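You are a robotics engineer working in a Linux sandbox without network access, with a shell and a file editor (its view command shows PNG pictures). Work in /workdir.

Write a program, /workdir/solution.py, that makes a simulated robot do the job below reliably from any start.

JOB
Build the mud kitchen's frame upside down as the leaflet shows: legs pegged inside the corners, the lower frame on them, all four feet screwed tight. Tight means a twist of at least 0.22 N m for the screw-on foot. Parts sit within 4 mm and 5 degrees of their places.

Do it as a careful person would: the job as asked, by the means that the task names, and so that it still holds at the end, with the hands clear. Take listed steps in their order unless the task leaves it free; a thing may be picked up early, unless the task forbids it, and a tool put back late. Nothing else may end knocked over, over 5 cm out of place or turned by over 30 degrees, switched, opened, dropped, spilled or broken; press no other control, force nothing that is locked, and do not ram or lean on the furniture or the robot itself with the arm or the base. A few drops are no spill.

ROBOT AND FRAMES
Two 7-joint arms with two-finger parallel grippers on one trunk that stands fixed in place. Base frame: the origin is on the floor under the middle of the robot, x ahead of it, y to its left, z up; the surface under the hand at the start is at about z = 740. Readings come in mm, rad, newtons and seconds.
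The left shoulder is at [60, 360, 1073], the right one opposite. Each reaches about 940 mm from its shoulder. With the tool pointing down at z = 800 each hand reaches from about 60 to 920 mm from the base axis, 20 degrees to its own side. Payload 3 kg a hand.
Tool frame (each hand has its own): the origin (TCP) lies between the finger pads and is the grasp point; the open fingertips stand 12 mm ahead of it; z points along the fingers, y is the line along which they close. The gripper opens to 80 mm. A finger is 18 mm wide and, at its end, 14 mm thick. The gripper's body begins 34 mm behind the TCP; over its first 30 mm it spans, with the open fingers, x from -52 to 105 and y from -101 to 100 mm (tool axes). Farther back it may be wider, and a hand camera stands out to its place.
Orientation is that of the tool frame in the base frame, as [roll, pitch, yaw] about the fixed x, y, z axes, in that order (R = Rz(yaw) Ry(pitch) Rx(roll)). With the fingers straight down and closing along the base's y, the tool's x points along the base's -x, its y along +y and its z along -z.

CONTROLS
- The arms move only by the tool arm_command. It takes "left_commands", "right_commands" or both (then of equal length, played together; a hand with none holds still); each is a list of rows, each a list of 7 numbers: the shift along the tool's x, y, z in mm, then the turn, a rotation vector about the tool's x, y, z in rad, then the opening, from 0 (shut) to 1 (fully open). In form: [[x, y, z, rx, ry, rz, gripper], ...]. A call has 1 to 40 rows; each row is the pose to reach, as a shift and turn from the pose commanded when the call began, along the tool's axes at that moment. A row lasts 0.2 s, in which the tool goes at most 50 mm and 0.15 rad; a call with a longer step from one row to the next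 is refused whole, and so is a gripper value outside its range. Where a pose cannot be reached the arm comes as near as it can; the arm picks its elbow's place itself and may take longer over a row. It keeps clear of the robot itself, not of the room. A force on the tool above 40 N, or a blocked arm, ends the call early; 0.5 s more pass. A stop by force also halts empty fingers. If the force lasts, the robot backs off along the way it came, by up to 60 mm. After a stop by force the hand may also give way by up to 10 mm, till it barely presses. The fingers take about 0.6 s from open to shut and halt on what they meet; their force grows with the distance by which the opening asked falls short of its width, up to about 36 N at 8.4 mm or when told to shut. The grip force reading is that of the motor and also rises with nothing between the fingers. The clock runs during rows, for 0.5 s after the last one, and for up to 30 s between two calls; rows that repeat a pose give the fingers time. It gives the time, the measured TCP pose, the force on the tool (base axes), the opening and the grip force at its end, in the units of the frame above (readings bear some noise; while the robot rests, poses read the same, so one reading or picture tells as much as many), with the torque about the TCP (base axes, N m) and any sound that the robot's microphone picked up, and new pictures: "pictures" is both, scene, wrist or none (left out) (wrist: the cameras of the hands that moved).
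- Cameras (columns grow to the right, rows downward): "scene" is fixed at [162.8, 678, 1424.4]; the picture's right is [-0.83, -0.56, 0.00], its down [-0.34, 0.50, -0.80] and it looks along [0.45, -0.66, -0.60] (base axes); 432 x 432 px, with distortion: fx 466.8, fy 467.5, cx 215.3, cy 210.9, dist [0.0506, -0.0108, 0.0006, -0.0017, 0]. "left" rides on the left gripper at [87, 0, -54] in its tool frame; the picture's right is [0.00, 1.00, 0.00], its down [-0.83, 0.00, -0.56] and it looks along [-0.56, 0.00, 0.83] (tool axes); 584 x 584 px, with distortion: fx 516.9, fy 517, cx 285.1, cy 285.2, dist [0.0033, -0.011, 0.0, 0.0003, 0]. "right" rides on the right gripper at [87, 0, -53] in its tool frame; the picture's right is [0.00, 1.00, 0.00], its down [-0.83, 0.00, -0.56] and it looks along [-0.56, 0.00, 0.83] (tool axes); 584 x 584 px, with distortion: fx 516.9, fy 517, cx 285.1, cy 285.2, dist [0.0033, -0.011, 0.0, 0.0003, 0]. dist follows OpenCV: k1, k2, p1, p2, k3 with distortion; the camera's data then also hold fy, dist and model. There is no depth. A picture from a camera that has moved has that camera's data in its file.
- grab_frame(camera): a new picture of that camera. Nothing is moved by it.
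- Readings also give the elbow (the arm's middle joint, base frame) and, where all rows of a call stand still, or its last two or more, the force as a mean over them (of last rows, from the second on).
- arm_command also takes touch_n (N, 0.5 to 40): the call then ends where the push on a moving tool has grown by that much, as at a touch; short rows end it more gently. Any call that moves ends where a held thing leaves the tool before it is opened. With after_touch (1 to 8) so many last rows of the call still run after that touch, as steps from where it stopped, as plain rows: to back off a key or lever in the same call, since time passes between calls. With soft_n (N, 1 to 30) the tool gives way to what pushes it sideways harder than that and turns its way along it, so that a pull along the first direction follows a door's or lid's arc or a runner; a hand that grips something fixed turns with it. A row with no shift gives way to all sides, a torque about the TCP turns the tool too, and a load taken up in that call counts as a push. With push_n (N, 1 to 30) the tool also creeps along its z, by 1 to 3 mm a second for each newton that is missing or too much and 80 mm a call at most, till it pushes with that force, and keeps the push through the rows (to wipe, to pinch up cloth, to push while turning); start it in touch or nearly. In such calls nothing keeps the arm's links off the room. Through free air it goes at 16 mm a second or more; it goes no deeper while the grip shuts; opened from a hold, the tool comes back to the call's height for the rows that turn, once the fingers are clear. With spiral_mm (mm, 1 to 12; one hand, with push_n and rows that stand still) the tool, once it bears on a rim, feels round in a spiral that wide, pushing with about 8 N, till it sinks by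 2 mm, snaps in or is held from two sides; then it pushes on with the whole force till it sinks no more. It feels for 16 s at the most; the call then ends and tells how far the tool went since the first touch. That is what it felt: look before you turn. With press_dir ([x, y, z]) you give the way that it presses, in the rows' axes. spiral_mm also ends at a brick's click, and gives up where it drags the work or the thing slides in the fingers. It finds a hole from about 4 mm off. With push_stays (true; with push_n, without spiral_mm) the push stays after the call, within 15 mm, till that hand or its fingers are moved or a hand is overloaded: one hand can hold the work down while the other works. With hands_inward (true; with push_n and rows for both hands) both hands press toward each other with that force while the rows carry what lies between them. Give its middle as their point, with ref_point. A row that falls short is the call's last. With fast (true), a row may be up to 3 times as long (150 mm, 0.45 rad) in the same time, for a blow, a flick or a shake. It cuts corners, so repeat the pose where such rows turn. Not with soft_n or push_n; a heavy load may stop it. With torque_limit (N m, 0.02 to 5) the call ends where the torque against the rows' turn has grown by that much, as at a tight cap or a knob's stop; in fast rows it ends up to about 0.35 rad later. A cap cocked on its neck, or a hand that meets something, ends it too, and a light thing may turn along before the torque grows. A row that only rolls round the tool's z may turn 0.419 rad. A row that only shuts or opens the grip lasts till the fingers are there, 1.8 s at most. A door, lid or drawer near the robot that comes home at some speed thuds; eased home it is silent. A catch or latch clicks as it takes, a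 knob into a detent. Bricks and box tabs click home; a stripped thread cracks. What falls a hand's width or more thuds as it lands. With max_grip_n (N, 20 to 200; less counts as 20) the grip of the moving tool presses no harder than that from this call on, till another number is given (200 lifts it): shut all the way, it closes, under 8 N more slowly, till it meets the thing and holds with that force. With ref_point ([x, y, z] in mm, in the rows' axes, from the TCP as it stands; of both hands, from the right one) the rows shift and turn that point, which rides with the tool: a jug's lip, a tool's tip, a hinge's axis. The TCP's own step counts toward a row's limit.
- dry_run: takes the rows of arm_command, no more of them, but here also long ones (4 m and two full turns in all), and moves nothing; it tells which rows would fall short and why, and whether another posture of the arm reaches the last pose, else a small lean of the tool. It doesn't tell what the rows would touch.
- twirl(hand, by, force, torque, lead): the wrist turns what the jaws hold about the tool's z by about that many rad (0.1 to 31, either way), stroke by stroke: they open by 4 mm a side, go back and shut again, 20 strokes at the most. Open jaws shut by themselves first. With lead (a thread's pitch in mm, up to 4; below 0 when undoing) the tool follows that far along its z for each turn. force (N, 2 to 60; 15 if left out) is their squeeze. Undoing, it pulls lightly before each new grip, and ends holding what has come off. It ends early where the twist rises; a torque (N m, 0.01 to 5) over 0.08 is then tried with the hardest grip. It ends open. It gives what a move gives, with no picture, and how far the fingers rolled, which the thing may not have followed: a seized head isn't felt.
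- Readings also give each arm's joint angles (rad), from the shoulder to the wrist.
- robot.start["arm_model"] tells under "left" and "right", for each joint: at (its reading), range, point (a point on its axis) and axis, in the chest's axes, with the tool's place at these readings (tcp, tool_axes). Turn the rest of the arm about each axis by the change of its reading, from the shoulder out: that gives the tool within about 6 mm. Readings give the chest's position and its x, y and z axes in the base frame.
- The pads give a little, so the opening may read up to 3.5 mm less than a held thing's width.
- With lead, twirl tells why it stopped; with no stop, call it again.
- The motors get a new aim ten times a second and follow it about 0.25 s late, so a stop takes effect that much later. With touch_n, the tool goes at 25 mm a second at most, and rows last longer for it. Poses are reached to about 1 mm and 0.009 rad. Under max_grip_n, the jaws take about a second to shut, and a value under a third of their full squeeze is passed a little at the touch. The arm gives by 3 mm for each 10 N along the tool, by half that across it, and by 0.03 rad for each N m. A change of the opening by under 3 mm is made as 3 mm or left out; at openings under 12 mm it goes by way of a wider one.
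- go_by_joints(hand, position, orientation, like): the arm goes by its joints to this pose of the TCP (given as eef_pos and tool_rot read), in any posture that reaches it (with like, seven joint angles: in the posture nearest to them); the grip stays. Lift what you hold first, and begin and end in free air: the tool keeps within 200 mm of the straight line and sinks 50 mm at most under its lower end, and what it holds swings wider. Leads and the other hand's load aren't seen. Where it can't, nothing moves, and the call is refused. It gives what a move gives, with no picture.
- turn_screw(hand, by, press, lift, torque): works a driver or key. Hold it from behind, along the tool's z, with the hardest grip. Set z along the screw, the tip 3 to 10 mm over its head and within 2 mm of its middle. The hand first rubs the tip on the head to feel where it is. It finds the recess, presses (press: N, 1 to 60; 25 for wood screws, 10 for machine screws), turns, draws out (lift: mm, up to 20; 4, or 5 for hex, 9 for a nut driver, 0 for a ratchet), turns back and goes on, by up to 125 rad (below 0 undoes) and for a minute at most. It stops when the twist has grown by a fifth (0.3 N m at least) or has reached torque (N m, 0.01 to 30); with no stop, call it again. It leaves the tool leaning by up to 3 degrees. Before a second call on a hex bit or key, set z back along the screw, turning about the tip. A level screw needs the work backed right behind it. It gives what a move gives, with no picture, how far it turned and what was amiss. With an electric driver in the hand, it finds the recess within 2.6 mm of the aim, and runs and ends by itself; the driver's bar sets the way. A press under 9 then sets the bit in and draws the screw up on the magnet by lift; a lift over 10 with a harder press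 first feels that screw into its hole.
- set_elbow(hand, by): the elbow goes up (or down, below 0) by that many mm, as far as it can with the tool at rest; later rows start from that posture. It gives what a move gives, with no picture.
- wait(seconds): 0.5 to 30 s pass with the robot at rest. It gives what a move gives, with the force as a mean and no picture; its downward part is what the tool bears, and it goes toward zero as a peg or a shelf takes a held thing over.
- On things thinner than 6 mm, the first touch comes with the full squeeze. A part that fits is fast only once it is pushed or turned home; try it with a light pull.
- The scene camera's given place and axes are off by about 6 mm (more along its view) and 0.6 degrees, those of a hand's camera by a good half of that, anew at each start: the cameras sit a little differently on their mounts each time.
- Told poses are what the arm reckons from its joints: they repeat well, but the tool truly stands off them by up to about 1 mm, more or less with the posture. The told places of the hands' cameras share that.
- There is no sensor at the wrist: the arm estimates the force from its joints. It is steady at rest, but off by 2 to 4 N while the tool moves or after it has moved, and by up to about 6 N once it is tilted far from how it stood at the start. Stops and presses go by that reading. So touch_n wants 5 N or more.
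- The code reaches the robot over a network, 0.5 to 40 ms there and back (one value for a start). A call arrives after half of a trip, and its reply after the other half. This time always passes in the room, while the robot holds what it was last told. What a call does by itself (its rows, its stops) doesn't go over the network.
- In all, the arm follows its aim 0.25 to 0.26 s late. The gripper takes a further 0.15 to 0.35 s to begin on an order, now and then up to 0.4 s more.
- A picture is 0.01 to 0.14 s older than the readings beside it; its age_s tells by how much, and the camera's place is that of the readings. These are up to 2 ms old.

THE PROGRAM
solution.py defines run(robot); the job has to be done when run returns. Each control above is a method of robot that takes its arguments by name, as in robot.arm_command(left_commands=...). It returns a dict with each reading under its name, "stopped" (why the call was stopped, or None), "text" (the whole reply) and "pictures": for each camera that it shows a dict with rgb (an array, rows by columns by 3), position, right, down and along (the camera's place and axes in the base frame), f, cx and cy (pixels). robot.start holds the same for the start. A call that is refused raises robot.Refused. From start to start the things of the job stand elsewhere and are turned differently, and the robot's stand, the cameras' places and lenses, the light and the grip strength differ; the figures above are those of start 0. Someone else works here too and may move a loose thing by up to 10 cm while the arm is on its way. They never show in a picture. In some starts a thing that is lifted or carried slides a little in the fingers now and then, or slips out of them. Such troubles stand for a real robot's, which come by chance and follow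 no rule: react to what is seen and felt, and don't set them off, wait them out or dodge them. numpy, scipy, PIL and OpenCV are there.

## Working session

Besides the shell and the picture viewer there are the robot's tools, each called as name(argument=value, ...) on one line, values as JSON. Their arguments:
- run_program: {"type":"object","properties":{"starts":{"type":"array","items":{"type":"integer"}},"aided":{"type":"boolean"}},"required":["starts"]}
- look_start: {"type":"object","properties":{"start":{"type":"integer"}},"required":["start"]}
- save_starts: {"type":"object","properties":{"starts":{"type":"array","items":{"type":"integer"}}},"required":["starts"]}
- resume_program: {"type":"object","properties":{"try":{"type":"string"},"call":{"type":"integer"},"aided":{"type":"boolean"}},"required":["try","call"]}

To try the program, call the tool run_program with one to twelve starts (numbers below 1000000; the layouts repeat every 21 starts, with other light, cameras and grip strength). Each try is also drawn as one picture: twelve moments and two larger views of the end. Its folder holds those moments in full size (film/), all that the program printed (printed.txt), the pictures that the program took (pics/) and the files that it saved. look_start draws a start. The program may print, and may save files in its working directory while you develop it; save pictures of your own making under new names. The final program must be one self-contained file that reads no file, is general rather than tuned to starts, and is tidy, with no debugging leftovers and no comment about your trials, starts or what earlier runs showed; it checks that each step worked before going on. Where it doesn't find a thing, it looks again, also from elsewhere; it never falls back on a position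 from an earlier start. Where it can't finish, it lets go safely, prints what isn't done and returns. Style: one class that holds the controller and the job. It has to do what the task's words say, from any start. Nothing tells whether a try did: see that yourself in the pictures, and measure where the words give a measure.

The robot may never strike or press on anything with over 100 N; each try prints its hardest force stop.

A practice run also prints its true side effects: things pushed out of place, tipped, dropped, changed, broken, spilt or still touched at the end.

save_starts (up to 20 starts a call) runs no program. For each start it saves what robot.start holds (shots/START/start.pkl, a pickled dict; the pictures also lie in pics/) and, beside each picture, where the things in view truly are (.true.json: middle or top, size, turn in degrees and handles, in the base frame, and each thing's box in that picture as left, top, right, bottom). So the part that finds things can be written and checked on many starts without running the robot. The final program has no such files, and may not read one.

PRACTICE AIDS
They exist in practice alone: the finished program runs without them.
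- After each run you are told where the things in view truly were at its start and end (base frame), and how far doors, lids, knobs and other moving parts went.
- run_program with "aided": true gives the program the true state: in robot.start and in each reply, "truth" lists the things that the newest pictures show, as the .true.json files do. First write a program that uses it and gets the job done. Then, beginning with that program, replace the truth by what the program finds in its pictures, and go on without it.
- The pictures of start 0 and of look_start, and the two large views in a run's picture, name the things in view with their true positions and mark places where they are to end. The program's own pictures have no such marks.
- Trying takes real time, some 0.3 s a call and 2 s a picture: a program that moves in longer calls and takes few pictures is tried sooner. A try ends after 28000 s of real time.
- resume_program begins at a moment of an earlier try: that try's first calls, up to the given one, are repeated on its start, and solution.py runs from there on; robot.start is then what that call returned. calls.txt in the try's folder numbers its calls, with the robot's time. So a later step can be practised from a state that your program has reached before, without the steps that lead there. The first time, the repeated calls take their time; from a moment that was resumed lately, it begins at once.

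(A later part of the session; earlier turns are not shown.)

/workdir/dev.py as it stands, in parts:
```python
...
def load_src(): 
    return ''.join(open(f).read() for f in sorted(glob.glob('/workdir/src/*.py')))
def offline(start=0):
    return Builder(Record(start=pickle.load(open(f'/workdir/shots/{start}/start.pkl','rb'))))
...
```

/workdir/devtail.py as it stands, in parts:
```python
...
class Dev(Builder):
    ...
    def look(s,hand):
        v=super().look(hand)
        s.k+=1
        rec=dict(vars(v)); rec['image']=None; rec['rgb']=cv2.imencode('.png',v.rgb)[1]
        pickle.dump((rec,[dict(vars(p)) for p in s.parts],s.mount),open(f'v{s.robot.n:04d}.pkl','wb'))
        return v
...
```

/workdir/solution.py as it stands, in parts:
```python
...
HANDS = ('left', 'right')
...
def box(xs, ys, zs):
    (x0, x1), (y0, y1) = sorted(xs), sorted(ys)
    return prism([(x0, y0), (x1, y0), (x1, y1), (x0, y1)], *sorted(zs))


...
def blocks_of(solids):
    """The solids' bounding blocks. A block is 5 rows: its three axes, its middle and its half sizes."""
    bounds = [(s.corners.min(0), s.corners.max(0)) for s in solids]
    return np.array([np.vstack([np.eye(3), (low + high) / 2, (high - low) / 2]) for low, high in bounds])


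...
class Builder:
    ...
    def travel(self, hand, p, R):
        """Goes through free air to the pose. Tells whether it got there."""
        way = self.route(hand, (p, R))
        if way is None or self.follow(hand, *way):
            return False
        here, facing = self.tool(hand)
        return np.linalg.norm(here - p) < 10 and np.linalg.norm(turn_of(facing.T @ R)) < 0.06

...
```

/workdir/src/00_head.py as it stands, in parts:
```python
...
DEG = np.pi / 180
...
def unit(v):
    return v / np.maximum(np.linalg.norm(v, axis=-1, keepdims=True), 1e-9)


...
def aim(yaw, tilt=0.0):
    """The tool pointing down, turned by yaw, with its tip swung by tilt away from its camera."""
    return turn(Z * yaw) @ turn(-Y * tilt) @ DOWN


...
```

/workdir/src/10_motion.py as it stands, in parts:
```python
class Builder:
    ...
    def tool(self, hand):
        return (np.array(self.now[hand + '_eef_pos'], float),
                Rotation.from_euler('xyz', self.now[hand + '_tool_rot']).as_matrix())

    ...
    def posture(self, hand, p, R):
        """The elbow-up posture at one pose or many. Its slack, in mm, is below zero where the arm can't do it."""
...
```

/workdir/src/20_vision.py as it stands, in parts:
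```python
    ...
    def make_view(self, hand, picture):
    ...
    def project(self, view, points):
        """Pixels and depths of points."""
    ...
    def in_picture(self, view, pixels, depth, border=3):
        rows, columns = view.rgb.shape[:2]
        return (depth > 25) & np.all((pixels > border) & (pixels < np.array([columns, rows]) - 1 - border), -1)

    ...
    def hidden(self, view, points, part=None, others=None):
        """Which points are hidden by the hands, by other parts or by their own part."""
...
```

```bash
cd /workdir; cat src/10_motion.py
```

```text
class Builder:
    """The controller and the job."""

    def __init__(self, robot):
        self.robot = robot
        self.now = robot.start
        self.arms = robot.start['arm_model']
        self.chest = np.array(robot.start['chest position'], float)
        self.opening = {hand: self.width(hand) for hand in HANDS}
        self.mount = {hand: np.zeros(6) for hand in HANDS}
        self.held = {hand: None for hand in HANDS}
        self.parts = []
        self.surroundings = np.zeros((0, 5, 3))

    # ---------------------------------------------------------------- readings and plain moves

    def tool(self, hand):
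        return (np.array(self.now[hand + '_eef_pos'], float),
                Rotation.from_euler('xyz', self.now[hand + '_tool_rot']).as_matrix())

    def width(self, hand):
        return float(self.now[hand + '_grip_width'])

    def force(self, hand):
        return np.array(self.now[hand + '_contact_force'], float)

    def take(self, reply):
        """Keeps a reply's readings, and lets what the hands hold ride along."""
        self.now = reply
        for hand, part in self.held.items():
            if part is not None:
                p, R = self.tool(hand)
                part.p, part.R = p + R @ part.in_hand[0], R @ part.in_hand[1]
        return reply['stopped']

    def rows(self, hand, places, turns):
        p, R = self.tool(hand)
        opening = np.full(len(places), np.clip(self.opening[hand] / 80, 0, 1))
        return np.c_[(places - p) @ R, turn_of(R.T @ turns), opening].tolist()

    def follow(self, hand, places, turns, **options):
        """Runs through the poses, one a row. Returns why the arm stopped early, if it did."""
        while len(places):
            swing = np.linalg.norm(turn_of(self.tool(hand)[1].T @ turns[:40]), axis=1)
            count = int(np.argmax(np.r_[swing, np.inf] > 2.9))
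            rows = self.rows(hand, places[:count], turns[:count])
            stopped = self.take(self.robot.arm_command(**{hand + '_commands': rows}, **options))
            if stopped:
                return stopped
            places, turns = places[count:], turns[count:]
        return None

    @staticmethod
    def line(start, end, step=42.0, spin=0.0):
        """Poses from start to end, at most step apart; spin is the part of the turn that is about the vertical."""
        (p0, R0), (p1, R1) = start, end
        rest = turn_of(R0.T @ turn(-Z * spin) @ R1)
        count = int(max(np.linalg.norm(p1 - p0) / step, (np.linalg.norm(rest) + abs(spin)) / 0.135)) + 1
        t = np.arange(1, count + 1)[:, None] / count
        return p0 + t * (p1 - p0), turn(t * spin * Z) @ R0 @ turn(t * rest)

    def move(self, hand, p, R=None, step=42.0, **options):
        here = self.tool(hand)
        return self.follow(hand, *self.line(here, (p, here[1] if R is None else R), step), **options)

    def shift(self, hand, by, step=42.0, **options):
        return self.move(hand, self.tool(hand)[0] + by, step=step, **options)

    def set_jaws(self, hand, opening, **options):
        self.opening[hand] = opening
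        return self.shift(hand, np.zeros(3), **options)

    # ---------------------------------------------------------------- reach and room

    def posture(self, hand, p, R):
        """The elbow-up posture at one pose or many. Its slack, in mm, is below zero where the arm can't do it."""
        arm = self.arms[hand]
        shoulder = np.array(arm['point'][0]) + self.chest
        z = R[..., 2]
        flange = p - HAND_LENGTH * z
        forearm = (flange - shoulder) * (1, 1, 0)
        for _ in range(8):
            out = unit(forearm - z * (forearm * z).sum(-1, keepdims=True))
            wrist = flange - WRIST_OFFSET * out
            span = np.linalg.norm(wrist - shoulder, axis=-1, keepdims=True)
            ahead = (wrist - shoulder) / span
            above = unit(Z - ahead * ahead[..., 2:])
            length = span.clip(200, UPPER_ARM + FOREARM)
            lift = np.arccos(np.clip((UPPER_ARM ** 2 + length ** 2 - FOREARM ** 2) / (2 * UPPER_ARM * length), -1, 1))
            elbow = shoulder + UPPER_ARM * (ahead * np.cos(lift) + above * np.sin(lift))
            dip = np.arcsin(UPPER_ARM * np.sin(lift) / FOREARM) - FOREARM_BEND
            forearm = ahead * np.cos(dip) - above * np.sin(dip)
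        bend = np.arccos(np.clip((forearm * z).sum(-1), -1, 1))
        sense = -1 if hand == 'left' else 1
        low, high = arm['range'][6]
        roll = sense * np.arctan2((out * R[..., 1]).sum(-1), -(out * R[..., 0]).sum(-1))
        roll = wrap(roll - (low + high) / 2) + (low + high) / 2
        slack = np.min([UPPER_ARM + FOREARM - 8 - span[..., 0], span[..., 0] - 290, 300 * (bend - 0.25),
                        300 * (roll - low - 0.12), 300 * (high - 0.12 - roll),
                        300 * ((unit(out * (1, 1, 0)) * ahead).sum(-1) - 0.2)], 0)
        return Record(slack=slack, twist=sense * roll, forearm=forearm, wrist=wrist, out=out,
                      azimuth=np.arctan2(out[..., 1], out[..., 0]))

    def arm_blocks(self, hand, places, turns, opening):
        """The blocks that hand, wrist and forearm fill at these poses."""
        posture = self.posture(hand, places, turns)
        inward = np.cross(posture.out, turns[..., 2]) * (-1 if hand == 'left' else 1)
        blocks = [blocks_at(blocks_of(hand_solids(opening)), places, turns)]
        for shape_blocks, along in ((WRIST_BLOCKS, posture.out), (FOREARM_BLOCKS, posture.forearm)):
            blocks.append(blocks_at(shape_blocks, posture.wrist, np.stack([along, inward, np.cross(along, inward)], -1)))
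        return np.concatenate(blocks, 1)

    def obstacles(self, without=(), parts=None):
        blocks = [blocks_at(SHAPES[part.kind].blocks, part.p, part.R) for part in (parts or self.parts)
                  if not any(part is other for other in without)]
        return np.concatenate(blocks + [self.surroundings])

    def room(self, hand, places, turns):
        """How clear the arm and its load stay of all else at each of these poses."""
        other = self.other(hand)
        fixed = self.obstacles(without=[self.held[hand]])
        p, R = self.tool(other)
        fixed = np.concatenate([fixed, self.arm_blocks(other, p[None], R[None], self.width(other))[0]])
        moving = self.arm_blocks(hand, places, turns, max(self.width(hand), self.opening[hand]))
        part = self.held[hand]
        if part is not None:
            load = blocks_at(SHAPES[part.kind].blocks, places + turns @ part.in_hand[0], turns @ part.in_hand[1])
            moving = np.concatenate([moving, load], 1)
        return np.minimum(gaps(moving, fixed), self.headroom(moving))

    @staticmethod
    def headroom(blocks):
        """How far each set of blocks stays above the table."""
        return (blocks[..., 3, 2] - (np.abs(blocks[..., :3, 2]) * blocks[..., 4, :]).sum(-1)).min(-1) - TABLE

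    @staticmethod
    def other(hand):
        return HANDS[1 - HANDS.index(hand)]

    def route(self, hand, goal, margin=22.0):
        """The poses of a low, clear way from here to the goal, or None."""
        start = self.tool(hand)
        ends = np.array([start[0], goal[0]]), np.array([start[1], goal[1]])
        near_ends = np.minimum(self.room(hand, *ends) - 1, 6)
        slack = min(0, self.posture(hand, *ends).slack.min()) - 4
        hub = np.array([500, 250 if hand == 'left' else -250, 0])
        low = max(start[0][2], goal[0][2])
        heights = np.arange(low, max(low + 1, 1220), 30)
        for via, height in [(False, None)] + [(via, h) for via in (False, True) for h in heights]:
            stops = [start, goal]
            if height is not None:
                stops[1:1] = [(np.r_[p[:2], height], R) for p, R in stops]
            if via:
                stops[2:2] = [(hub + height * Z, start[1]), (hub + height * Z, goal[1])]
            pieces = [self.line(a, b, 12.0, self.spin(hand, a, b)) for a, b in zip(stops, stops[1:])]
            places, turns = (np.concatenate(x) for x in zip(*pieces))
            needed = [room + 0.25 * np.linalg.norm((places - p)[:, :2], axis=1)
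                      + 25 * np.linalg.norm(turn_of(R.T @ turns), axis=1) for room, p, R in zip(near_ends, *ends)]
            if self.posture(hand, places, turns).slack.min() > slack and np.all(
                    self.room(hand, places, turns) > np.minimum(margin, np.min(needed, 0))):
                pieces = [self.line(a, b, spin=self.spin(hand, a, b)) for a, b in zip(stops, stops[1:])]
                return [np.concatenate(x) for x in zip(*pieces)]
        return None

    def spin(self, hand, start, end):
        """The turn about the vertical from start to end, the way round that the wrist allows."""
        a, b = self.posture(hand, *start), self.posture(hand, *end)
        expected = b.azimuth - a.azimuth - (b.twist - a.twist)
        return expected + wrap(heading(end[1][:, 1]) - heading(start[1][:, 1]) - expected)

    def travel(self, hand, p, R):
        """Goes through free air to the pose. Tells whether it got there."""
        way = self.route(hand, (p, R))
        if way is None or self.follow(hand, *way):
            return False
        here, facing = self.tool(hand)
        return np.linalg.norm(here - p) < 10 and np.linalg.norm(turn_of(facing.T @ R)) < 0.06

    def look(self, hand):
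        return self.make_view(hand, self.robot.grab_frame(camera=hand)['pictures'][hand])
```

```bash
cd /workdir; cat src/20_vision.py
```

```text
    # ---------------------------------------------------------------- pictures and edge fitting

    def make_view(self, hand, picture):
        rgb = np.ascontiguousarray(picture['rgb'][:, :, :3])
        axes = np.array([picture['right'], picture['down'], picture['along']], float).T
        left, _, right = np.linalg.svd(axes)
        lens = np.array([picture['f'], picture.get('fy', picture['f']), picture['cx'], picture['cy']], float)
        return Record(hand=hand, rgb=rgb, image=cv2.GaussianBlur(rgb.astype(np.float32), (0, 0), 0.6),
                      told_p=np.array(picture['position'], float), told_R=left @ right, lens=lens,
                      dist=np.array(picture.get('dist', np.zeros(5)), float), offset=np.zeros(6),
                      hands={h: (*self.tool(h), self.width(h)) for h in HANDS}, colours=None)

    def camera(self, view):
        """The camera's pose, corrected by what is known of its mount."""
        fix = self.mount[view.hand] + view.offset
        return view.told_p + view.told_R @ fix[:3], view.told_R @ turn(fix[3:])

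    def project(self, view, points):
        """Pixels and depths of points."""
        p, R = self.camera(view)
        local = (points - p) @ R
        depth = local[..., 2]
        xy = np.clip(local[..., :2] / np.maximum(depth, 1.0)[..., None], -2, 2)
        x, y = xy[..., 0], xy[..., 1]
        k1, k2, p1, p2, _ = view.dist
        r2 = np.minimum(x * x + y * y, 1.0)
        gain = 1 + k1 * r2 + k2 * r2 * r2
        bent = np.stack([x * gain + 2 * p1 * x * y + p2 * (r2 + 2 * x * x),
                         y * gain + p1 * (r2 + 2 * y * y) + 2 * p2 * x * y], -1)
        return bent * view.lens[:2] + view.lens[2:], depth

    def in_picture(self, view, pixels, depth, border=3):
        rows, columns = view.rgb.shape[:2]
        return (depth > 25) & np.all((pixels > border) & (pixels < np.array([columns, rows]) - 1 - border), -1)

    @staticmethod
    def behind(solids, p, R, points, eye, margin):
        """Which points the solids at this pose, grown by margin, hide from the eye."""
        points, eye = (points - p) @ R, (eye - p) @ R
        hidden = np.zeros(len(points), bool)
        for solid in solids:
            start = points @ solid.normals.T - solid.offsets - margin
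            rate = eye @ solid.normals.T - solid.offsets - margin - start
            cross = -start / np.where(np.abs(rate) < 1e-9, 1e-9, rate)
            enter = np.where(rate <= -1e-9, cross, 0).max(1).clip(0)
            hidden |= enter < np.where(rate > -1e-9, cross, 1).min(1).clip(max=1)
        return hidden

    def hidden(self, view, points, part=None, others=None):
        """Which points are hidden by the hands, by other parts or by their own part."""
        eye = self.camera(view)[0]
        hidden = np.zeros(len(points), bool)
        if not len(points):
            return hidden
        for hand, (p, R, width) in view.hands.items():
            solids = hand_solids(width - 3)
            hidden |= self.behind(solids[:4] if hand == view.hand else solids, p, R, points, eye, 2.0)
        for other in self.parts if others is None else others:
            if other is not part:
                hidden |= self.behind(SHAPES[other.kind].solids, other.p, other.R, points, eye, 0.7)
        if part is not None:
            hidden |= self.behind(SHAPES[part.kind].solids, part.p, part.R, points, eye, -0.15)
        return hidden

    def visible_edges(self, view, part, others=None):
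        """Points on the part's edges that the view shows, with the edges' directions."""
        model = SHAPES[part.kind]
        eye = (self.camera(view)[0] - part.p) @ part.R
        points, tangents, first, second = model.samples.transpose(1, 0, 2)
        sight = unit(eye - points)
        faces = np.array([(sight * first).sum(1), (sight * second).sum(1)])
        facing = faces.max(0) > 0.05
        if part.kind == 'foot':
            facing &= faces.min(0) < 0
        points, tangents = [points[facing]], [tangents[facing]]
        for solid in model.solids:
            if solid.smooth:
                low, high = (half.mean(0) for half in np.split(solid.corners, 2))
                axis, radius = solid.normals[-1], solid.offsets[0] - low @ solid.normals[0] + 0.03
                towards = eye - low - axis * ((eye - low) @ axis)
                lean = min(0.9, radius / np.linalg.norm(towards))
                line = low + (high - low) * np.linspace(0.1, 0.9, int(np.linalg.norm(high - low) / 2.5))[:, None]
                for side in (1, -1):
                    spoke = unit(towards) * lean + side * np.sqrt(1 - lean ** 2) * np.cross(axis, unit(towards))
                    points.append(line + radius * spoke)
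                    tangents.append(np.tile(axis, (len(line), 1)))
        points, tangents = np.vstack(points), np.vstack(tangents)
        world = points @ part.R.T + part.p
        shown = self.in_picture(view, *self.project(view, world), border=6)
        shown[shown] = ~self.hidden(view, world[shown], part, others)
        return points[shown], tangents[shown]

    def match_edges(self, view, part, reach, others=None):
        """Looks across each modelled edge, up to reach pixels, for the edge in the picture."""
        points, tangents = self.visible_edges(view, part, others)
        world = points @ part.R.T + part.p
        pixels = self.project(view, world)[0]
        along = unit(self.project(view, world + tangents @ part.R.T * 0.5)[0] - pixels)
        across = along[:, ::-1] * (1, -1)
        steps = np.arange(-np.ceil(reach) - 1.5, np.ceil(reach) + 1.6, 0.5)
        if not len(points):
            return Record(view=view, part=part, points=points, across=across, target=pixels, weight=np.zeros(0))
        profile = 0
        for shift in (-1, 0, 1):
            where = (pixels + shift * along)[:, None] + across[:, None] * steps[:, None]
            profile += cv2.remap(view.image, where.astype(np.float32), None, cv2.INTER_LINEAR,
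                                 borderMode=cv2.BORDER_REPLICATE) / 3
        change = profile[:, 2:] - profile[:, :-2]
        level = profile[:, 1:-1].mean(2, keepdims=True)
        tint = change - change.mean(2, keepdims=True)
        slope = np.sqrt((change ** 2).mean(2) + 4 * (tint ** 2).mean(2)) * np.sqrt(128 / (level[..., 0] + 20))
        middle = slope[:, 1:-1]
        peak = (middle >= slope[:, :-2]) & (middle > slope[:, 2:])
        best = (peak * np.sqrt(middle) * np.exp(-0.5 * (steps[2:-2] / reach) ** 2 / 0.6)).argmax(1)
        row = np.arange(len(points))
        before, top, after = slope[row, best], slope[row, best + 1], slope[row, best + 2]
        offset = steps[best + 2] + 0.25 * ((before - after) / np.minimum(before - 2 * top + after, -1e-3)).clip(-2, 2)
        weight = peak[row, best] * np.clip((top - 3) / 12, 0, 1)
        return Record(view=view, part=part, points=points, across=across,
                      target=pixels + across * offset[:, None], weight=weight)

    def edge_errors(self, match):
        world = match.points @ match.part.R.T + match.part.p
        return world, ((self.project(match.view, world)[0] - match.target) * match.across).sum(1)

    def fit(self, parts, views, spreads, reaches=(6, 3, 2), others=None, cameras=False):
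        """Moves the parts until their edges lie on those in the views, and rates each part's fit.

        A spread tells how far its part may stray from where it is now: three shifts and three turns
        in base axes, or their covariance. With cameras, the cameras' mounts are fitted too.
        """
        blocks = [np.diag(np.square(s)) if np.ndim(s) == 1 else s for s in spreads]
        if cameras:
            blocks += [np.diag(np.square([3, 3, 3, 0.005, 0.005, 0.005]))] * 2
            blocks += [np.diag(np.square([0.4, 0.4, 0.4, 0.0004, 0.0004, 0.0004]))] * len(views)
        size = 6 * len(blocks)
        prior = np.zeros((size, size))
        for i, block in enumerate(blocks):
            prior[6 * i:6 * i + 6, 6 * i:6 * i + 6] = np.linalg.inv(block)
        state = np.zeros((len(blocks), 6))
        if cameras:
            state[len(parts):] = [self.mount[h] for h in HANDS] + [v.offset for v in views]
        for reach in reaches:
            matches = [(i, k, self.match_edges(view, part, reach, others))
                       for i, part in enumerate(parts) for k, view in enumerate(views)]
            for scale in (0.6, 0.4, 0.3, 0.25):
                normal, gradient = prior.copy(), prior @ state.ravel()
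                for i, k, match in matches:
                    if len(match.points) < 4:
                        continue
                    world, error = self.edge_errors(match)
                    eye, R = self.camera(match.view)
                    local = (world - eye) @ R
                    pull = match.across * match.view.lens[:2] / local[:, 2:]
                    pull = np.c_[pull, -(pull * local[:, :2]).sum(1) / local[:, 2]]
                    jacobian = np.c_[pull @ R.T, np.cross(world - match.part.p, pull @ R.T)]
                    used = [i]
                    if cameras:
                        by_camera = -np.c_[pull, np.cross(local, pull)]
                        jacobian = np.c_[jacobian, by_camera, by_camera]
                        used += [len(parts) + HANDS.index(match.view.hand), len(parts) + 2 + k]
                    weight = match.weight / (1 + (error / (scale * reach)) ** 2) ** 2
                    index = (6 * np.array(used)[:, None] + np.arange(6)).ravel()
                    normal[np.ix_(index, index)] += jacobian.T @ (jacobian * weight[:, None])
                    gradient[index] += jacobian.T @ (weight * error)
                step = -np.linalg.solve(normal, gradient).reshape(-1, 6)
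                state += step
                for part, move in zip(parts, step):
                    part.p, part.R = part.p + move[:3], turn(move[3:]) @ part.R
                if cameras:
                    self.mount = dict(zip(HANDS, state[len(parts):].copy()))
                    for view, offset in zip(views, state[len(parts) + 2:].copy()):
                        view.offset = offset
        covariance = np.linalg.inv(normal)
        for i, part in enumerate(parts):
            own = [match for j, _, match in matches if j == i]
            good = np.concatenate([(np.abs(self.edge_errors(m)[1]) < 1.2) & (m.weight > 0.1) for m in own])
            part.support, part.quality = int(good.sum()), good.sum() / max(len(good), 1)
            part.doubt = np.sqrt(np.diag(covariance))[6 * i:6 * i + 6]
```

```bash
cd /workdir; cat devtail.py; cat exlib.py; cat s0.py; cat dev.py; cat show.py; cat layouts.py
```

```text
import pickle, time, copy
np.set_printoptions(precision=2,suppress=True,linewidth=170)
class Spy:
    def __init__(s,robot):
        s.r=robot; s.start=robot.start; s.n=0; s.verbose=True; s.t0=time.time()
    def __getattr__(s,name):
        f=getattr(s.r,name)
        def call(**k):
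            s.n+=1
            r=f(**k)
            if name not in('grab_frame','dry_run') and s.verbose:
                h=k.get('hand') or ('left' if 'left_commands' in k else 'right')
                opts={a:b for a,b in k.items() if not a.endswith('commands')}
                extra={a:b for a,b in r.items() if not a.startswith(('left_','right_','chest','left joints','right joints')) and a not in('text','pictures','truth','stopped','clock','stops so far')}
                if opts or r['stopped'] or s.verbose>1: print(f"   #{s.n} {r['clock']:.0f}s {name[:5]} {h[0]} n{len(k.get(h+'_commands',[]))} p{r[h+'_eef_pos']} F{r[h+'_contact_force']} T{r[h+'_ft_torque']} w{r[h+'_grip_width']}",opts or '',(r['stopped'] or '')[:70],{a[:45]:b for a,b in extra.items() if not a.startswith('stopped')} or '')
            return r
        return call
class Dev(Builder):
    def __init__(s,robot,state=None):
        s.k=0
        if state:
            vars(s).update(pickle.load(open(state,'rb'))); s.robot=Spy(robot); s.now=robot.start; s.robot.n=s.calls
        else: super().__init__(Spy(robot))
    def look(s,hand):
        v=super().look(hand)
        s.k+=1
        rec=dict(vars(v)); rec['image']=None; rec['rgb']=cv2.imencode('.png',v.rgb)[1]
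        pickle.dump((rec,[dict(vars(p)) for p in s.parts],s.mount),open(f'v{s.robot.n:04d}.pkl','wb'))
        return v
    def state(s,name):
        s.calls=s.robot.n; pickle.dump({k:v for k,v in vars(s).items() if k not in('robot','now')},open(f's_{name}.pkl','wb')); print('STATE',name,'call',s.robot.n)
def from_truth(t):
    n=t['name'];c=np.array(t['centre']);R=turn(Z*t['yaw']*DEG)
    if 'frame' in n: return Record(kind='frame',p=c-33*Z,R=R)
    if 'leg' in n: return Record(kind='leg',p=c-99*Z,R=R)
    if 'foot' in n: return Record(kind='foot',p=c-10*Z,R=R)
    if 'rail' in n: return Record(kind=n.split()[0]+' rail',p=c,R=R)
    R=turn(Z*(-np.pi/2 if c[1]>0 else np.pi/2))
    return Record(kind='peg',p=c-R[:,0]*13.5,R=R)
def look_pose(target,dist,R):
    along=R@np.array([-.5618,0,.8273]); c=np.array(target,float)-dist*along
    return c-R@np.array([87,0,-54.]),R
FLAT=[5,5,.1,.001,.001,.1]
def setup(robot):
    b=Dev(robot)
    b.parts=[Record(kind=k,p=np.array(p),R=turn(Z*y)) for k,p,y in P0]
    b.mount={h:np.array(m) for h,m in M0.items()}
    return b
def hold(b,h,part):
    p,R=b.tool(h); part.in_hand=((part.p-p)@R,R.T@part.R); b.held[h]=part
def tool_for(part,p,R):
    T=R@part.in_hand[1].T; return p-T@part.in_hand[0],T
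def carry(b,h,poses,step,**k):
    part=b.held[h]; stops=[b.tool(h)]+[tool_for(part,*q) for q in poses]
    pcs=[b.line(a,c,step) for a,c in zip(stops,stops[1:])]
    return b.follow(h,*(np.concatenate(x) for x in zip(*pcs)),**k)
def leg_in(b,h,leg,sx,sy,gyaw,err=(0,0),diag=(1,1)):
    fr=b.parts[0]
    b.opening[h]=52
    R=aim(heading(leg.R[:,0])+gyaw)
    assert b.travel(h,leg.p+260*Z,R)
    v=b.look(h); p0=leg.p.copy(); b.fit([leg],[v],[FLAT]); print('leg',leg.p-p0,leg.quality,leg.support)
    R=aim(heading(leg.R[:,0])+gyaw)
    b.move(h,leg.p+215*Z,R); b.move(h,leg.p+168*Z,R,step=20)
    b.set_jaws(h,0)
    hold(b,h,leg)
    b.shift(h,40*Z,step=20)
    v=b.look(h); old=leg.in_hand
    b.fit([leg],[v],[[2,2,2,.02,.02,.02]],reaches=(8,4,2)); hold(b,h,leg); print('in hand',old[0],leg.in_hand[0],turn_of(leg.in_hand[1]@old[1].T)/DEG,leg.quality)
    def sc(k):
        s=b.posture(h,*tool_for(leg,fr.p+fr.R@[SOCKET_X*sx,SOCKET_Y*sy,FRAME_TOP],fr.R@turn(Z*np.pi*k))); return min(s.slack,40)-abs(s.twist)
    k=max((0,1),key=sc); d=np.array([*diag,0.])
    def at(lean,inset,z):
        T=fr.R@turn(np.cross(Z,d)*lean*DEG)
        corner=fr.p+fr.R@([SOCKET_X*sx+err[0],SOCKET_Y*sy+err[1],FRAME_TOP+z]+d*(15.5-inset))
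        return corner-T@d*15,T@turn(Z*np.pi*k)
    def rel(): 
        q=((leg.p+leg.R@turn(Z*np.pi*k)@d*15)-fr.p)@fr.R-[SOCKET_X*sx,SOCKET_Y*sy,FRAME_TOP]-d*15.5; print('  corner',q,fr.R.T@leg.R[:,2]/DEG); return q
    assert b.travel(h,*tool_for(leg,*at(12,4.5,22)))
    v=b.look(h); p0=fr.p.copy(); b.fit([fr],[v],[[3,3,.5,.003,.003,.005]],reaches=(6,4,2,2)); print('frame',fr.p-p0,fr.quality,fr.support)
    carry(b,h,[at(12,4.5,4)],20)
    st=carry(b,h,[at(12,4.5,-3.3),at(12,-5,-3.3),at(12,-5,-7),at(8,-4,-9),at(4,-3,-12),at(0,-1,-18)],4,touch_n=12); rel()
    carry(b,h,[at(0,.5,-59)],5,touch_n=8); z=rel()[2]
    assert z<-52
    b.held[h]=None; b.set_jaws(h,50); b.shift(h,70*Z)
    v=b.look(h); b.fit([leg,fr],[v],[[2,2,2,.02,.02,.02],[2,2,.5,.002,.002,.02]])
    loc=(leg.p-fr.p)@fr.R-[SOCKET_X*sx,SOCKET_Y*sy,FRAME_FLOOR]; print(' seen',loc,wrap(heading(leg.R[:,0])-heading(fr.R[:,0]),np.pi)/DEG,fr.R.T@leg.R[:,2]/DEG)
def peg_in(b,h,peg,sx,sy,tilt=15,err=(0,0)):
    fr=b.parts[0]; b.opening[h]=44
    def grasp(): return peg.p-16*peg.R[:,0]+4.5*Z,aim(heading(peg.R[:,0]),tilt*DEG)
    p,R=grasp(); assert b.travel(h,p+90*Z,R)
    v=b.look(h); p0=peg.p.copy(); b.fit([peg],[v],[FLAT]); print('peg',peg.p-p0,peg.quality,peg.support)
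    p,R=grasp(); b.move(h,p+30*Z,R); b.move(h,p,R,step=15); b.set_jaws(h,0); hold(b,h,peg); b.shift(h,30*Z,step=20)
    v=b.look(h); old=peg.in_hand
    b.fit([peg],[v],[[2,2,2,.03,.03,.03]],reaches=(8,4,2)); hold(b,h,peg); print('in hand',old[0],peg.in_hand[0],turn_of(peg.in_hand[1]@old[1].T)/DEG,peg.quality,peg.doubt*[1,1,1,57,57,57])
    def at(gap): return fr.p+fr.R@[(180+gap)*sx,SOCKET_Y*sy+err[0],40+err[1]],fr.R@turn(Z*(np.pi if sx>0 else 0))
    def rel(): q=(peg.p-fr.p)@fr.R-[180*sx,SOCKET_Y*sy,40]; print('  peg at',q); return q
    assert b.travel(h,*tool_for(peg,*at(75)))
    carry(b,h,[at(60)],20); rel()
    st=carry(b,h,[at(12)],4,touch_n=6); assert rel()[0]*sx<16
    b.held[h]=None; b.set_jaws(h,40); b.shift(h,fr.R[:,0]*sx*40); b.look(h); b.set_jaws(h,0)
    b.move(h,fr.p+fr.R@[(180+27+12+18)*sx,SOCKET_Y*sy,49])
    b.move(h,fr.p+fr.R@[(180+27+12-4)*sx,SOCKET_Y*sy,49],step=2,touch_n=6); print('pusher',(b.tool(h)[0]-fr.p)@fr.R)
    b.opening[h]=60; b.shift(h,fr.R[:,0]*sx*25); b.shift(h,70*Z)
    v=b.look(h); p0=fr.p.copy(); peg.p,peg.R=at(1); b.fit([fr,peg],[v],[[2,2,.5,.002,.002,.02],[5,5,2,.03,.03,.03]],reaches=(10,6,4,2,2)); print('frame',fr.p-p0,fr.quality,peg.quality); rel()
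def seat_legs(b):
    fr=b.parts[0]
    for l in b.parts:
        if l.kind=='leg':
            q=(l.p-fr.p)@fr.R; l.p=fr.p+fr.R@[SOCKET_X*np.sign(q[0]),SOCKET_Y*np.sign(q[1]),10]; l.R=fr.R.copy()
def rail_pick(b,h,rail,flip=0):
    b.opening[h]=40
    R=aim(heading(rail.R[:,0])+flip*np.pi)
    v=go_look(b,h,rail.p,380); p0=rail.p.copy(); b.fit([rail],[v],[FLAT]); print('rail',rail.p-p0,rail.quality,rail.support,rail.doubt[:2])
    R=aim(heading(rail.R[:,0])+flip*np.pi)
    assert b.travel(h,rail.p+50*Z,R)
    v=b.look(h); p0=rail.p.copy(); r=copy.copy(rail); b.fit([r],[v],[FLAT],others=[]); print('rail near',r.p-p0,r.quality,r.support,r.doubt[:2])
    assert not b.move(h,rail.p+6*Z,R,step=15); b.set_jaws(h,0); hold(b,h,rail); b.shift(h,30*Z,step=20)
    v=b.look(h); old=rail.in_hand
    b.fit([rail],[v],[np.diag([.1,.1,.1,1e-4,1e-4,1e-3])+np.pad(np.outer(rail.R[:,1],rail.R[:,1])*9,(0,3))],reaches=(16,8,4,2)); hold(b,h,rail); print('in hand',old[0],rail.in_hand[0],turn_of(rail.in_hand[1]@old[1].T)/DEG,rail.quality)
def rail_pose(b,h,rail,s,z,err=(0,0,0),roll=0):
    fr=b.parts[0]
    c,a=([0,SOCKET_Y*s,0],0) if rail.kind=='long rail' else ([SOCKET_X*s,0,0],np.pi/2)
    def pose(k): return fr.p+fr.R@(c+turn(Z*a)@[err[0],err[1],z]),fr.R@turn(Z*(a+err[2]))@turn(X*roll)@turn(Z*np.pi*k)
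    def sc(k):
        q=b.posture(h,*tool_for(rail,*pose(k))); return min(q.slack,40)-abs(q.twist)
    return pose(max((0,1),key=sc))
def truth(b,h,word):
    print([(t['centre'],t['yaw'],t['tilt']) for t in b.robot.grab_frame(camera=h)['truth'] if word in t['name']])
def go_look(b,h,target,dist,tilts=(-25,-10,5),yaws=None):
    C=[look_pose(target,dist,aim(y,t*DEG)) for t in tilts for y in (np.arange(24)*15*DEG if yaws is None else yaws)]
    P,R=(np.array(x) for x in zip(*C)); q=b.posture(h,P,R); room=b.room(h,P,R); here=b.posture(h,*b.tool(h))
    cost=np.abs(q.twist-here.twist)+np.repeat(np.arange(len(tilts)),len(C)//len(tilts))+np.where((q.slack>10)&(room>15),0,1e3)
    for i in np.argsort(cost)[:4]:
        if cost[i]<1e3 and b.travel(h,P[i],R[i]): return b.look(h)
    raise Exception('no look')
def rail_put(b,h,rail,s):
    fr=b.parts[0]
    assert b.travel(h,*tool_for(rail,*rail_pose(b,h,rail,s,218+12)))
    for err in [(0,0,0),(-2,0,0),(2,0,0),(0,2,0),(0,-2,0)]:
        carry(b,h,[rail_pose(b,h,rail,s,218+13,err)],10)
        st=carry(b,h,[rail_pose(b,h,rail,s,189+1.5,err)],3,touch_n=5); z=rail.p[2]-740
        v=b.look(h); r=copy.copy(rail); b.fit([r],[v],[[1,1,1,.03,.03,.03]],reaches=(16,8,4,2),others=[]); print('   seen',z,(r.p-rail.p)@rail.R,turn_of(rail.R.T@r.R)/DEG,r.quality)
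        if z<196: break
    b.held[h]=None; b.set_jaws(h,50); b.shift(h,60*Z); rail.p,rail.R=rail_pose(b,h,rail,s,189)
def foot_pick(b,h,foot,yaw):
    b.opening[h]=50; R=aim(yaw)
    assert b.travel(h,foot.p+80*Z,R)
    v=b.look(h); p0=foot.p.copy(); b.fit([foot],[v],[[4,4,.1,.001,.001,.001]],reaches=(12,6,3,2)); print('foot',foot.p-p0,foot.quality)
    assert not b.move(h,foot.p+15.5*Z,R,step=12,touch_n=15); b.set_jaws(h,0); hold(b,h,foot); b.shift(h,30*Z,step=20); print('w',b.width(h))
    v=b.look(h); old=foot.in_hand
    b.fit([foot],[v],[[2,2,.3,.01,.01,.001]],reaches=(16,8,4,2)); hold(b,h,foot); print('in hand',old[0],foot.in_hand[0],turn_of(foot.in_hand[1]@old[1].T)/DEG,foot.quality)
P0=[('frame', [685.3, -171.9, 740.0], -1.3906), ('leg', [697.2, 97.5, 740.2], -0.302), ('peg', [472.0, 86.9, 750.8], -1.3855), ('leg', [781.7, -468.4, 740.2], -1.124), ('peg', [475.9, -428.6, 750.7], 1.5646), ('leg', [510.6, -527.4, 740.0], -2.8708), ('peg', [500.4, -328.3, 750.7], 1.6017), ('leg', [544.4, 367.1, 740.1], -0.1737), ('peg', [535.1, 128.8, 750.8], -1.5116), ('long rail', [638.4, 277.1, 748.6], 0.0026), ('short rail', [536.4, 216.1, 748.9], -3.061), ('long rail', [595.1, -587.7, 749.0], 0.0014), ('short rail', [582.6, -674.0, 749.0], 0.0362), ('foot', [784.8, 143.2, 740.4], -0.9545), ('foot', [656.1, -491.3, 740.0], 2.462), ('foot', [487.0, -232.1, 740.7], -2.5308)]
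M0={'left': [2.6444, -1.6894, 2.042, 0.0035, -0.0014, 0.0029], 'right': [-0.2781, 0.0687, -2.2203, 0.0033, 0.0074, -0.0021]}
import glob,pickle,json,numpy as np,cv2,sys,time
np.set_printoptions(precision=2,suppress=True,linewidth=160)
def draw(J,view,parts,scale=2,others=None,reach=2):
    im=cv2.resize(view.rgb[:,:,::-1],None,fx=scale,fy=scale,interpolation=cv2.INTER_CUBIC)
    for part in parts:
        m=J.match_edges(view,part,reach,others)
        if not len(m.points): continue
        w,e=J.edge_errors(m); px=J.project(view,w)[0]
        for q,ee,ww in zip(px,e,m.weight):
            c=(255,0,0) if ww<.1 else (0,255,0) if abs(ee)<.6 else (0,255,255) if abs(ee)<1.2 else (0,0,255)
            q=((q+.5)*scale-.5)*16
            cv2.circle(im,(int(q[0]),int(q[1])),int(14*max(1,scale*.6)),c,-1,cv2.LINE_AA,4)
    return im
def grid(ims,out,cols=3):
    ims=list(ims)
    while len(ims)%cols: ims.append(np.zeros_like(ims[0]))
    cv2.imwrite(out,np.vstack([np.hstack(ims[i:i+cols]) for i in range(0,len(ims),cols)]))
def load_src(): 
    return ''.join(open(f).read() for f in sorted(glob.glob('/workdir/src/*.py')))
def offline(start=0):
    return Builder(Record(start=pickle.load(open(f'/workdir/shots/{start}/start.pkl','rb'))))
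def load_view(j,path):
    rec,parts,mount=pickle.load(open(path,'rb'))
    v=Record(**rec); v.rgb=cv2.imdecode(v.rgb,1); v.image=cv2.GaussianBlur(v.rgb.astype(np.float32),(0,0),.6)
    j.parts=[Record(**p) for p in parts]; j.mount=mount
    return v
import sys
exec(open('/workdir/dev.py').read()); exec(load_src())
J=offline(0); ims=[]
run=glob.glob(f'/workdir/runs/{int(sys.argv[1]):03d}_*')[0]
for n in sys.argv[2].split(','):
    v=load_view(J,f'{run}/v{int(n):04d}.pkl')
    im=draw(J,v,J.parts,1) if len(sys.argv)>3 and sys.argv[3]=='o' else v.rgb[:,:,::-1].copy()
    cv2.putText(im,n,(5,25),0,.8,(0,255,255),2); ims.append(cv2.resize(im,(584,584)))
grid(ims,'/workdir/tmp/a.png',min(3,len(ims)))
import json,glob,numpy as np
def layout(s):
    seen=[]
    for f in sorted(glob.glob(f'/workdir/shots/{s}/pics/*.true.json')):
        for t in json.load(open(f))['things']:
            if not any(np.linalg.norm(np.array(t['centre'])-u['centre'])<3 for u in seen): seen.append(t)
    return seen
```

```bash
cd /workdir; cat ex9.py ex10.py ex11.py ex12.py; cat tmp/t9.py; ls runs; ls shots/0 shots/0/pics; cat start0/pics/000_scene.json | head -40
```

```text
def run(robot):
    b=Dev(robot,'/workdir/runs/013_start0/s_rails.pkl'); fr=b.parts[0]; b.robot.verbose=True
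    assert b.travel('left',np.array([450,400,1100.]),DOWN)
    h='right'; foot=b.parts[15]
    foot_pick(b,h,foot,0)
    leg=min((l for l in b.parts if l.kind=='leg'),key=lambda l:np.linalg.norm(l.p-fr.p-fr.R@[SOCKET_X,-SOCKET_Y,0]))
    R=aim(0); tip=lambda: leg.p+199*leg.R[:,2]
    def at(d): return tool_for(foot,tip()+d,R@foot.in_hand[1])
    assert b.travel(h,*at(np.array([50,0,25.])))
    v=b.look(h); p0=tip(); b.fit([leg],[v],[[2,2,.1,.001,.001,.001]],reaches=(16,8,4,2)); print('stud',tip()-p0,leg.quality,leg.support)
    b.move(h,*at(5*Z),step=20); b.look(h)
    b.state('over')
    b.move(h,*at(-11*Z),step=2,touch_n=5); print('foot',foot.p-tip()); b.look(h); truth(b,h,'foot')
    for k in range(3):
        r=b.robot.twirl(hand=h,by=12.,lead=1.25,force=20,torque=.3); b.take(r); print(r['text'][-700:] if k==0 else ''); print('foot',foot.p-tip())
        b.look(h); truth(b,h,'foot')
        if r['stopped']: break
def run(robot):
    b=Dev(robot,'/workdir/runs/015_start0/s_over.pkl'); b.robot.n=164; h='right'; b.held[h]=None
    t=time.time()
    r=b.robot.twirl(hand=h,by=12.,lead=1.25,force=20,torque=.35); b.take(r); print(r['text'][:200],time.time()-t)
    truth(b,h,'foot')
    b.set_jaws(h,0); b.robot.verbose=2
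    for k in range(14):
        p,R=b.tool(h); r=b.robot.arm_command(right_commands=[[0,0,0,0,0,.03,0],[0,0,0,0,0,.03,0]]); b.take(r)
        if k%3==2: print([(t['yaw']) for t in b.robot.r.grab_frame(camera=h)['truth'] if 'foot' in t['name'] and t['centre'][2]>900], r['right_tool_rot'])
def run(robot):
    b=Dev(robot,'/workdir/runs/015_start0/s_over.pkl'); h='right'; fr=b.parts[0]; foot=b.held[h]; b.robot.verbose=2
    leg=min((l for l in b.parts if l.kind=='leg'),key=lambda l:np.linalg.norm(l.p-fr.p-fr.R@[SOCKET_X,-SOCKET_Y,0])); tip=leg.p+199*leg.R[:,2]
    def cmd(rows,**k):
        r=b.robot.arm_command(right_commands=rows,**k); b.take(r); print('   foot',foot.p-tip,'q7',r['right_joint angles'][6]); return r
    def roll(a,g,z=0,a0=0): n=int(abs(a-a0)/.41)+1; return [[0,0,z*(i+1)/n,0,0,a0+(a-a0)*(i+1)/n,g] for i in range(n)]
    print(b.now['right_joint angles'])
    cmd([[0,0,0,0,0,.1,0]])
    q=b.now['right_joint angles'][6]
    b.robot.verbose=1
    for e in ((2,0),(0,3),(-3,0),(0,-4)):
        b.move(h,b.tool(h)[0]+tip+[*e,2]-foot.p,step=5); print(e,foot.p-tip)
        cmd([[0,0,0,0,0,0,0]]*8,push_n=5)
        b.shift(h,8*Z,step=4)
    b.robot.verbose=2
    cmd(roll(-3.45-q,0))
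    b.move(h,b.tool(h)[0]+tip+[0,0,1]-foot.p,step=5)
    t=time.time()
    cmd(roll(5.3,0),push_n=4,max_grip_n=20,torque_limit=.2); truth(b,h,'foot')
    for k in range(9):
        cmd([[0,0,0,0,0,0,.55]]+roll(-3.45-b.now['right_joint angles'][6],.55,1.05))
        r=cmd([[0,0,0,0,0,0,0]]+roll(5.3,0),torque_limit=.2)
        if r['stopped']: break
    print(time.time()-t); truth(b,h,'foot')
    r=b.robot.twirl(hand=h,by=4.,lead=1.25,force=20,torque=.4); b.take(r); truth(b,h,'foot');print(time.time()-t)
def run(robot):
    t=time.time(); b=Dev(robot); b.robot.verbose=2
    T=[t for t in robot.start['truth']]; b.parts=[from_truth(t) for t in T if 'leaflet' not in t['name']]; fr=b.parts[0]
    h='left'; lift=35 if fr.p[1]>-20 else 0
    assert b.travel('right',np.array([400,-480,1100.]),DOWN)
    b.opening[h]=50
    yaw=wrap(heading(fr.R[:,1]),np.pi); R=aim(yaw)
    assert b.travel(h,fr.p+120*Z,R)
    b.move(h,fr.p+52*Z,R,step=15,touch_n=15); b.set_jaws(h,0); hold(b,h,fr)
    b.shift(h,lift*Z,step=10); b.take(b.robot.wait(seconds=1)); truth(b,h,'frame')
    b.move(h,np.array([620,0,792.+lift]),aim(yaw/2),step=15); truth(b,h,'frame')
    b.move(h,np.array([620,0,792.+lift]),aim(0),step=15); truth(b,h,'frame')
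    b.shift(h,-lift*Z,step=10); b.set_jaws(h,50); b.held[h]=None; b.shift(h,150*Z)
    print(time.time()-t,time.ctime(t))
    print([t for t in b.robot.grab_frame(camera=h)['truth'] if 'leaflet' in t['name']])
exec(open('dev.py').read()); exec(load_src()); exec(open('devtail.py').read())
J=offline(0); J.parts=[]
SURVEY = [(560, 40, -40, -20), (820, 60, -15, 0), (650, 150, -95, -5), (860, 330, -25, -10), (800, 560, 20, -10),(540, 600, 60, -20), (620, 400, 110, -5), (520, 300, 10, -30)]
xs,ys=np.meshgrid(np.arange(1100,340,-50),np.arange(800,-810,-50),indexing='ij'); cnt=np.zeros((2,)+xs.shape,int)
for h,s in(('left',1),('right',-1)):
    v=J.make_view(h,J.now['pictures'][h]); p,R=J.tool(h); cp,cR=(v.told_p-p)@R,R.T@v.told_R
    for x,y,yaw,tilt in SURVEY:
        T=aim(s*yaw*DEG,tilt*DEG); al=T@cR[:,2]; c=np.array([x,s*y,740.]); c=c-al*(490/-al[2]); P=c-T@cp
        q=J.posture(h,P,T); print(h,P.round(),q.slack.round(),q.twist.round(2))
        v.told_p,v.told_R=c,T@cR; v.hands={h:(P,T,80)}
        for k,z in enumerate((740,910)):
            pts=np.c_[xs.ravel(),ys.ravel(),np.full(xs.size,z)]; ok=J.in_picture(v,*J.project(v,pts))&~J.hidden(v,pts); cnt[k]+=ok.reshape(xs.shape)
for k in(0,1):
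    for x,r in zip(xs[:,0],cnt[k]): print('%4d'%x,''.join('%x'%min(c,15) for c in r))
002_start1
003_start0
004_start0
005_start0
006_start0
007_start0
008_start0
009_start0
010_start0
011_start0
012_start0
013_start0
014_start0
015_start0
016_start0
017_start0
018_start18
018_start2
018_start7
shots/0:
pics
start.pkl

shots/0/pics:
000_left.json
000_left.png
000_left.true.json
000_right.json
000_right.png
000_right.true.json
000_scene.json
000_scene.png
000_scene.true.json
{"position": [162.8, 678.0, 1424.4], "right": [-0.8268, -0.5625, 0.0], "down": [-0.3373, 0.4957, -0.8003], "along": [0.4502, -0.6617, -0.5996], "f": 466.8, "cx": 215.3, "cy": 210.9, "fy": 467.5, "dist": [0.0506, -0.0108, 0.0006, -0.0017, 0], "model": "radial", "age_s": 0.105}
```

View /workdir/start0/pics/000_scene.png

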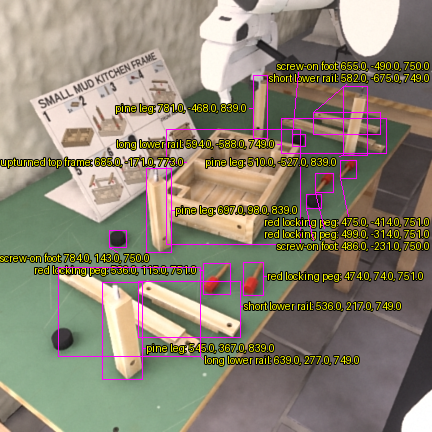

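```bash
cd /workdir; cat > tmp/t10.py <<'E'
exec(open('dev.py').read()); exec(load_src()); exec(open('devtail.py').read())
J=offline(0); J.parts=[]
xs,ys=np.meshgrid(np.arange(1100,370,-50),np.arange(750,-60,-50),indexing='ij')
h='left'
v=J.make_view(h,J.now['pictures'][h]); p,R=J.tool(h); cp,cR=(v.told_p-p)@R,R.T@v.told_R
C=[]
for x in (350,450,550,650,750):
 for y in (-50,50,150,250,350,450,550,650):
  for z in (1200,):
   for yaw in range(-120,121,30):
    for tilt in (-30,-15,0):
        T=aim(yaw*DEG,tilt*DEG); P=np.array([x,y,z],float); q=J.posture(h,P,T)
        if q.slack<30: continue
        v.told_p,v.told_R=P+T@cp,T@cR; v.hands={h:(P,T,80)}
        o=[];d=[]
        for zz in (740,910):
            pts=np.c_[xs.ravel(),ys.ravel(),np.full(xs.size,zz)]; ok=J.in_picture(v,*J.project(v,pts),border=20)&~J.hidden(v,pts)
            dist=np.linalg.norm(pts-v.told_p,axis=1)
            o.append(ok*np.clip(550/dist,0,1)**2); d.append(unit(pts-v.told_p))
        C.append(((x,y,z,yaw,tilt),np.array(o),np.array(d)))
print(len(C))
O=np.array([c[1] for c in C]);D=np.array([c[2] for c in C])
def score(S):
    o=O[S];d=D[S]
    M=(o[...,None,None]*(np.eye(3)-d[...,None]*d[...,None,:])).sum(0)
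    e=np.linalg.eigvalsh(M)[...,0]
    return (np.log(.02+np.minimum(e,.5))*np.array([1,.5])[:,None]).mean()+(np.log(.1+np.minimum(o.sum(0),4))*np.array([1,.5])[:,None]).mean()
rng=np.random.default_rng(0); S=list(rng.choice(len(C),8))
for it in range(3):
    for k in range(8):
        S[k]=max(range(len(C)),key=lambda i:score(S[:k]+[i]+S[k+1:]))
    print(score(S))
for i in S: 
    c=C[i][0]; q=J.posture(h,np.array(c[:3],float),aim(c[3]*DEG,c[4]*DEG)); print(c,q.slack.round(),q.twist.round(2))
cnt=(O[S]>0).sum(0).reshape(2,*xs.shape)
for x,r,r2 in zip(xs[:,0],cnt[0],cnt[1]): print('%4d'%x,''.join('%x'%min(c,15) for c in r),''.join('%x'%min(c,15) for c in r2))
E
time python3 tmp/t10.py
```

```text
706
-0.1995561099689651
-0.108159129085598
-0.108159129085598
(650, 450, 1200, -60, 0) 103.0 1.2
(650, 50, 1200, 60, 0) 43.0 -1.53
(550, 350, 1200, 60, 0) 171.0 -1.07
(350, 650, 1200, -30, 0) 148.0 1.31
(550, -50, 1200, 30, 0) 67.0 -1.22
(650, 650, 1200, -30, 0) 51.0 0.98
(350, 50, 1200, 30, 0) 153.0 -1.34
(550, 450, 1200, -90, 0) 173.0 1.75
1100 22334555666633222 00011122110002200
1050 33256556666663222 00011122211222200
1000 34456666666664332 12111222332322220
 950 54455776666655433 22212224444342220
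 900 55555677666666664 22223324443443222
 850 45556667767776654 22224454444443322
 800 44556688887766555 22244556554544332
 750 44455788888665554 22345666756644344
 700 34445688887665554 23333677666655552
 650 22344578876655544 23333466677555442
 600 22245567776665444 22333346665555433
 550 22344566666665444 12223234654444333
 500 22223355556654332 12222234422234333
 450 22222344444343222 11222234322222322
 400 22222243332222222 11111133222222222
real	0m13.751s
user	0m13.319s
sys	0m0.217s
```

```bash
cd /workdir; cat > ex13.py <<'E'
SURVEY = [(550, -50, 30), (350, 50, 30), (650, 50, 60), (550, 350, 60), (550, 450, -90), (650, 450, -60), (650, 650, -30), (400, 600, -30)]
def run(robot):
    t=time.time(); b=Dev(robot); b.robot.verbose=False
    things=[]
    def note():
        for t in b.robot.last.get('truth',[]):
            if not any(np.linalg.norm(np.array(t['centre'])-u['centre'])<3 for u in things): things.append(t)
    b.surroundings=blocks_of([box((380,1200),(-800,800),(740,960))])
    def pose(h,x,y,yaw):
        s=1 if h=='left' else -1
        return np.array([x,s*y,1200.]),aim(s*yaw*DEG)
    for h in sorted(HANDS,key=lambda h:-abs(b.tool(h)[0][1])):
        if not b.travel(h,*pose(h,*SURVEY[-1])): print('home failed',h)
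    for h in HANDS:
        for q in SURVEY:
            if not b.travel(h,*pose(h,*q)): print('failed',h,q,b.tool(h)[0],b.now['stopped'])
            b.look(h); note()
    pickle.dump((things,robot.start['truth']),open('truth.pkl','wb'))
    print(len(things),b.now['clock'],time.time()-t)
E
sed -i 's/            r=f(\*\*k)/            r=f(**k); s.last=r/' devtail.py
cat src/*.py devtail.py ex13.py > solution.py
```

```text
(no output)
```

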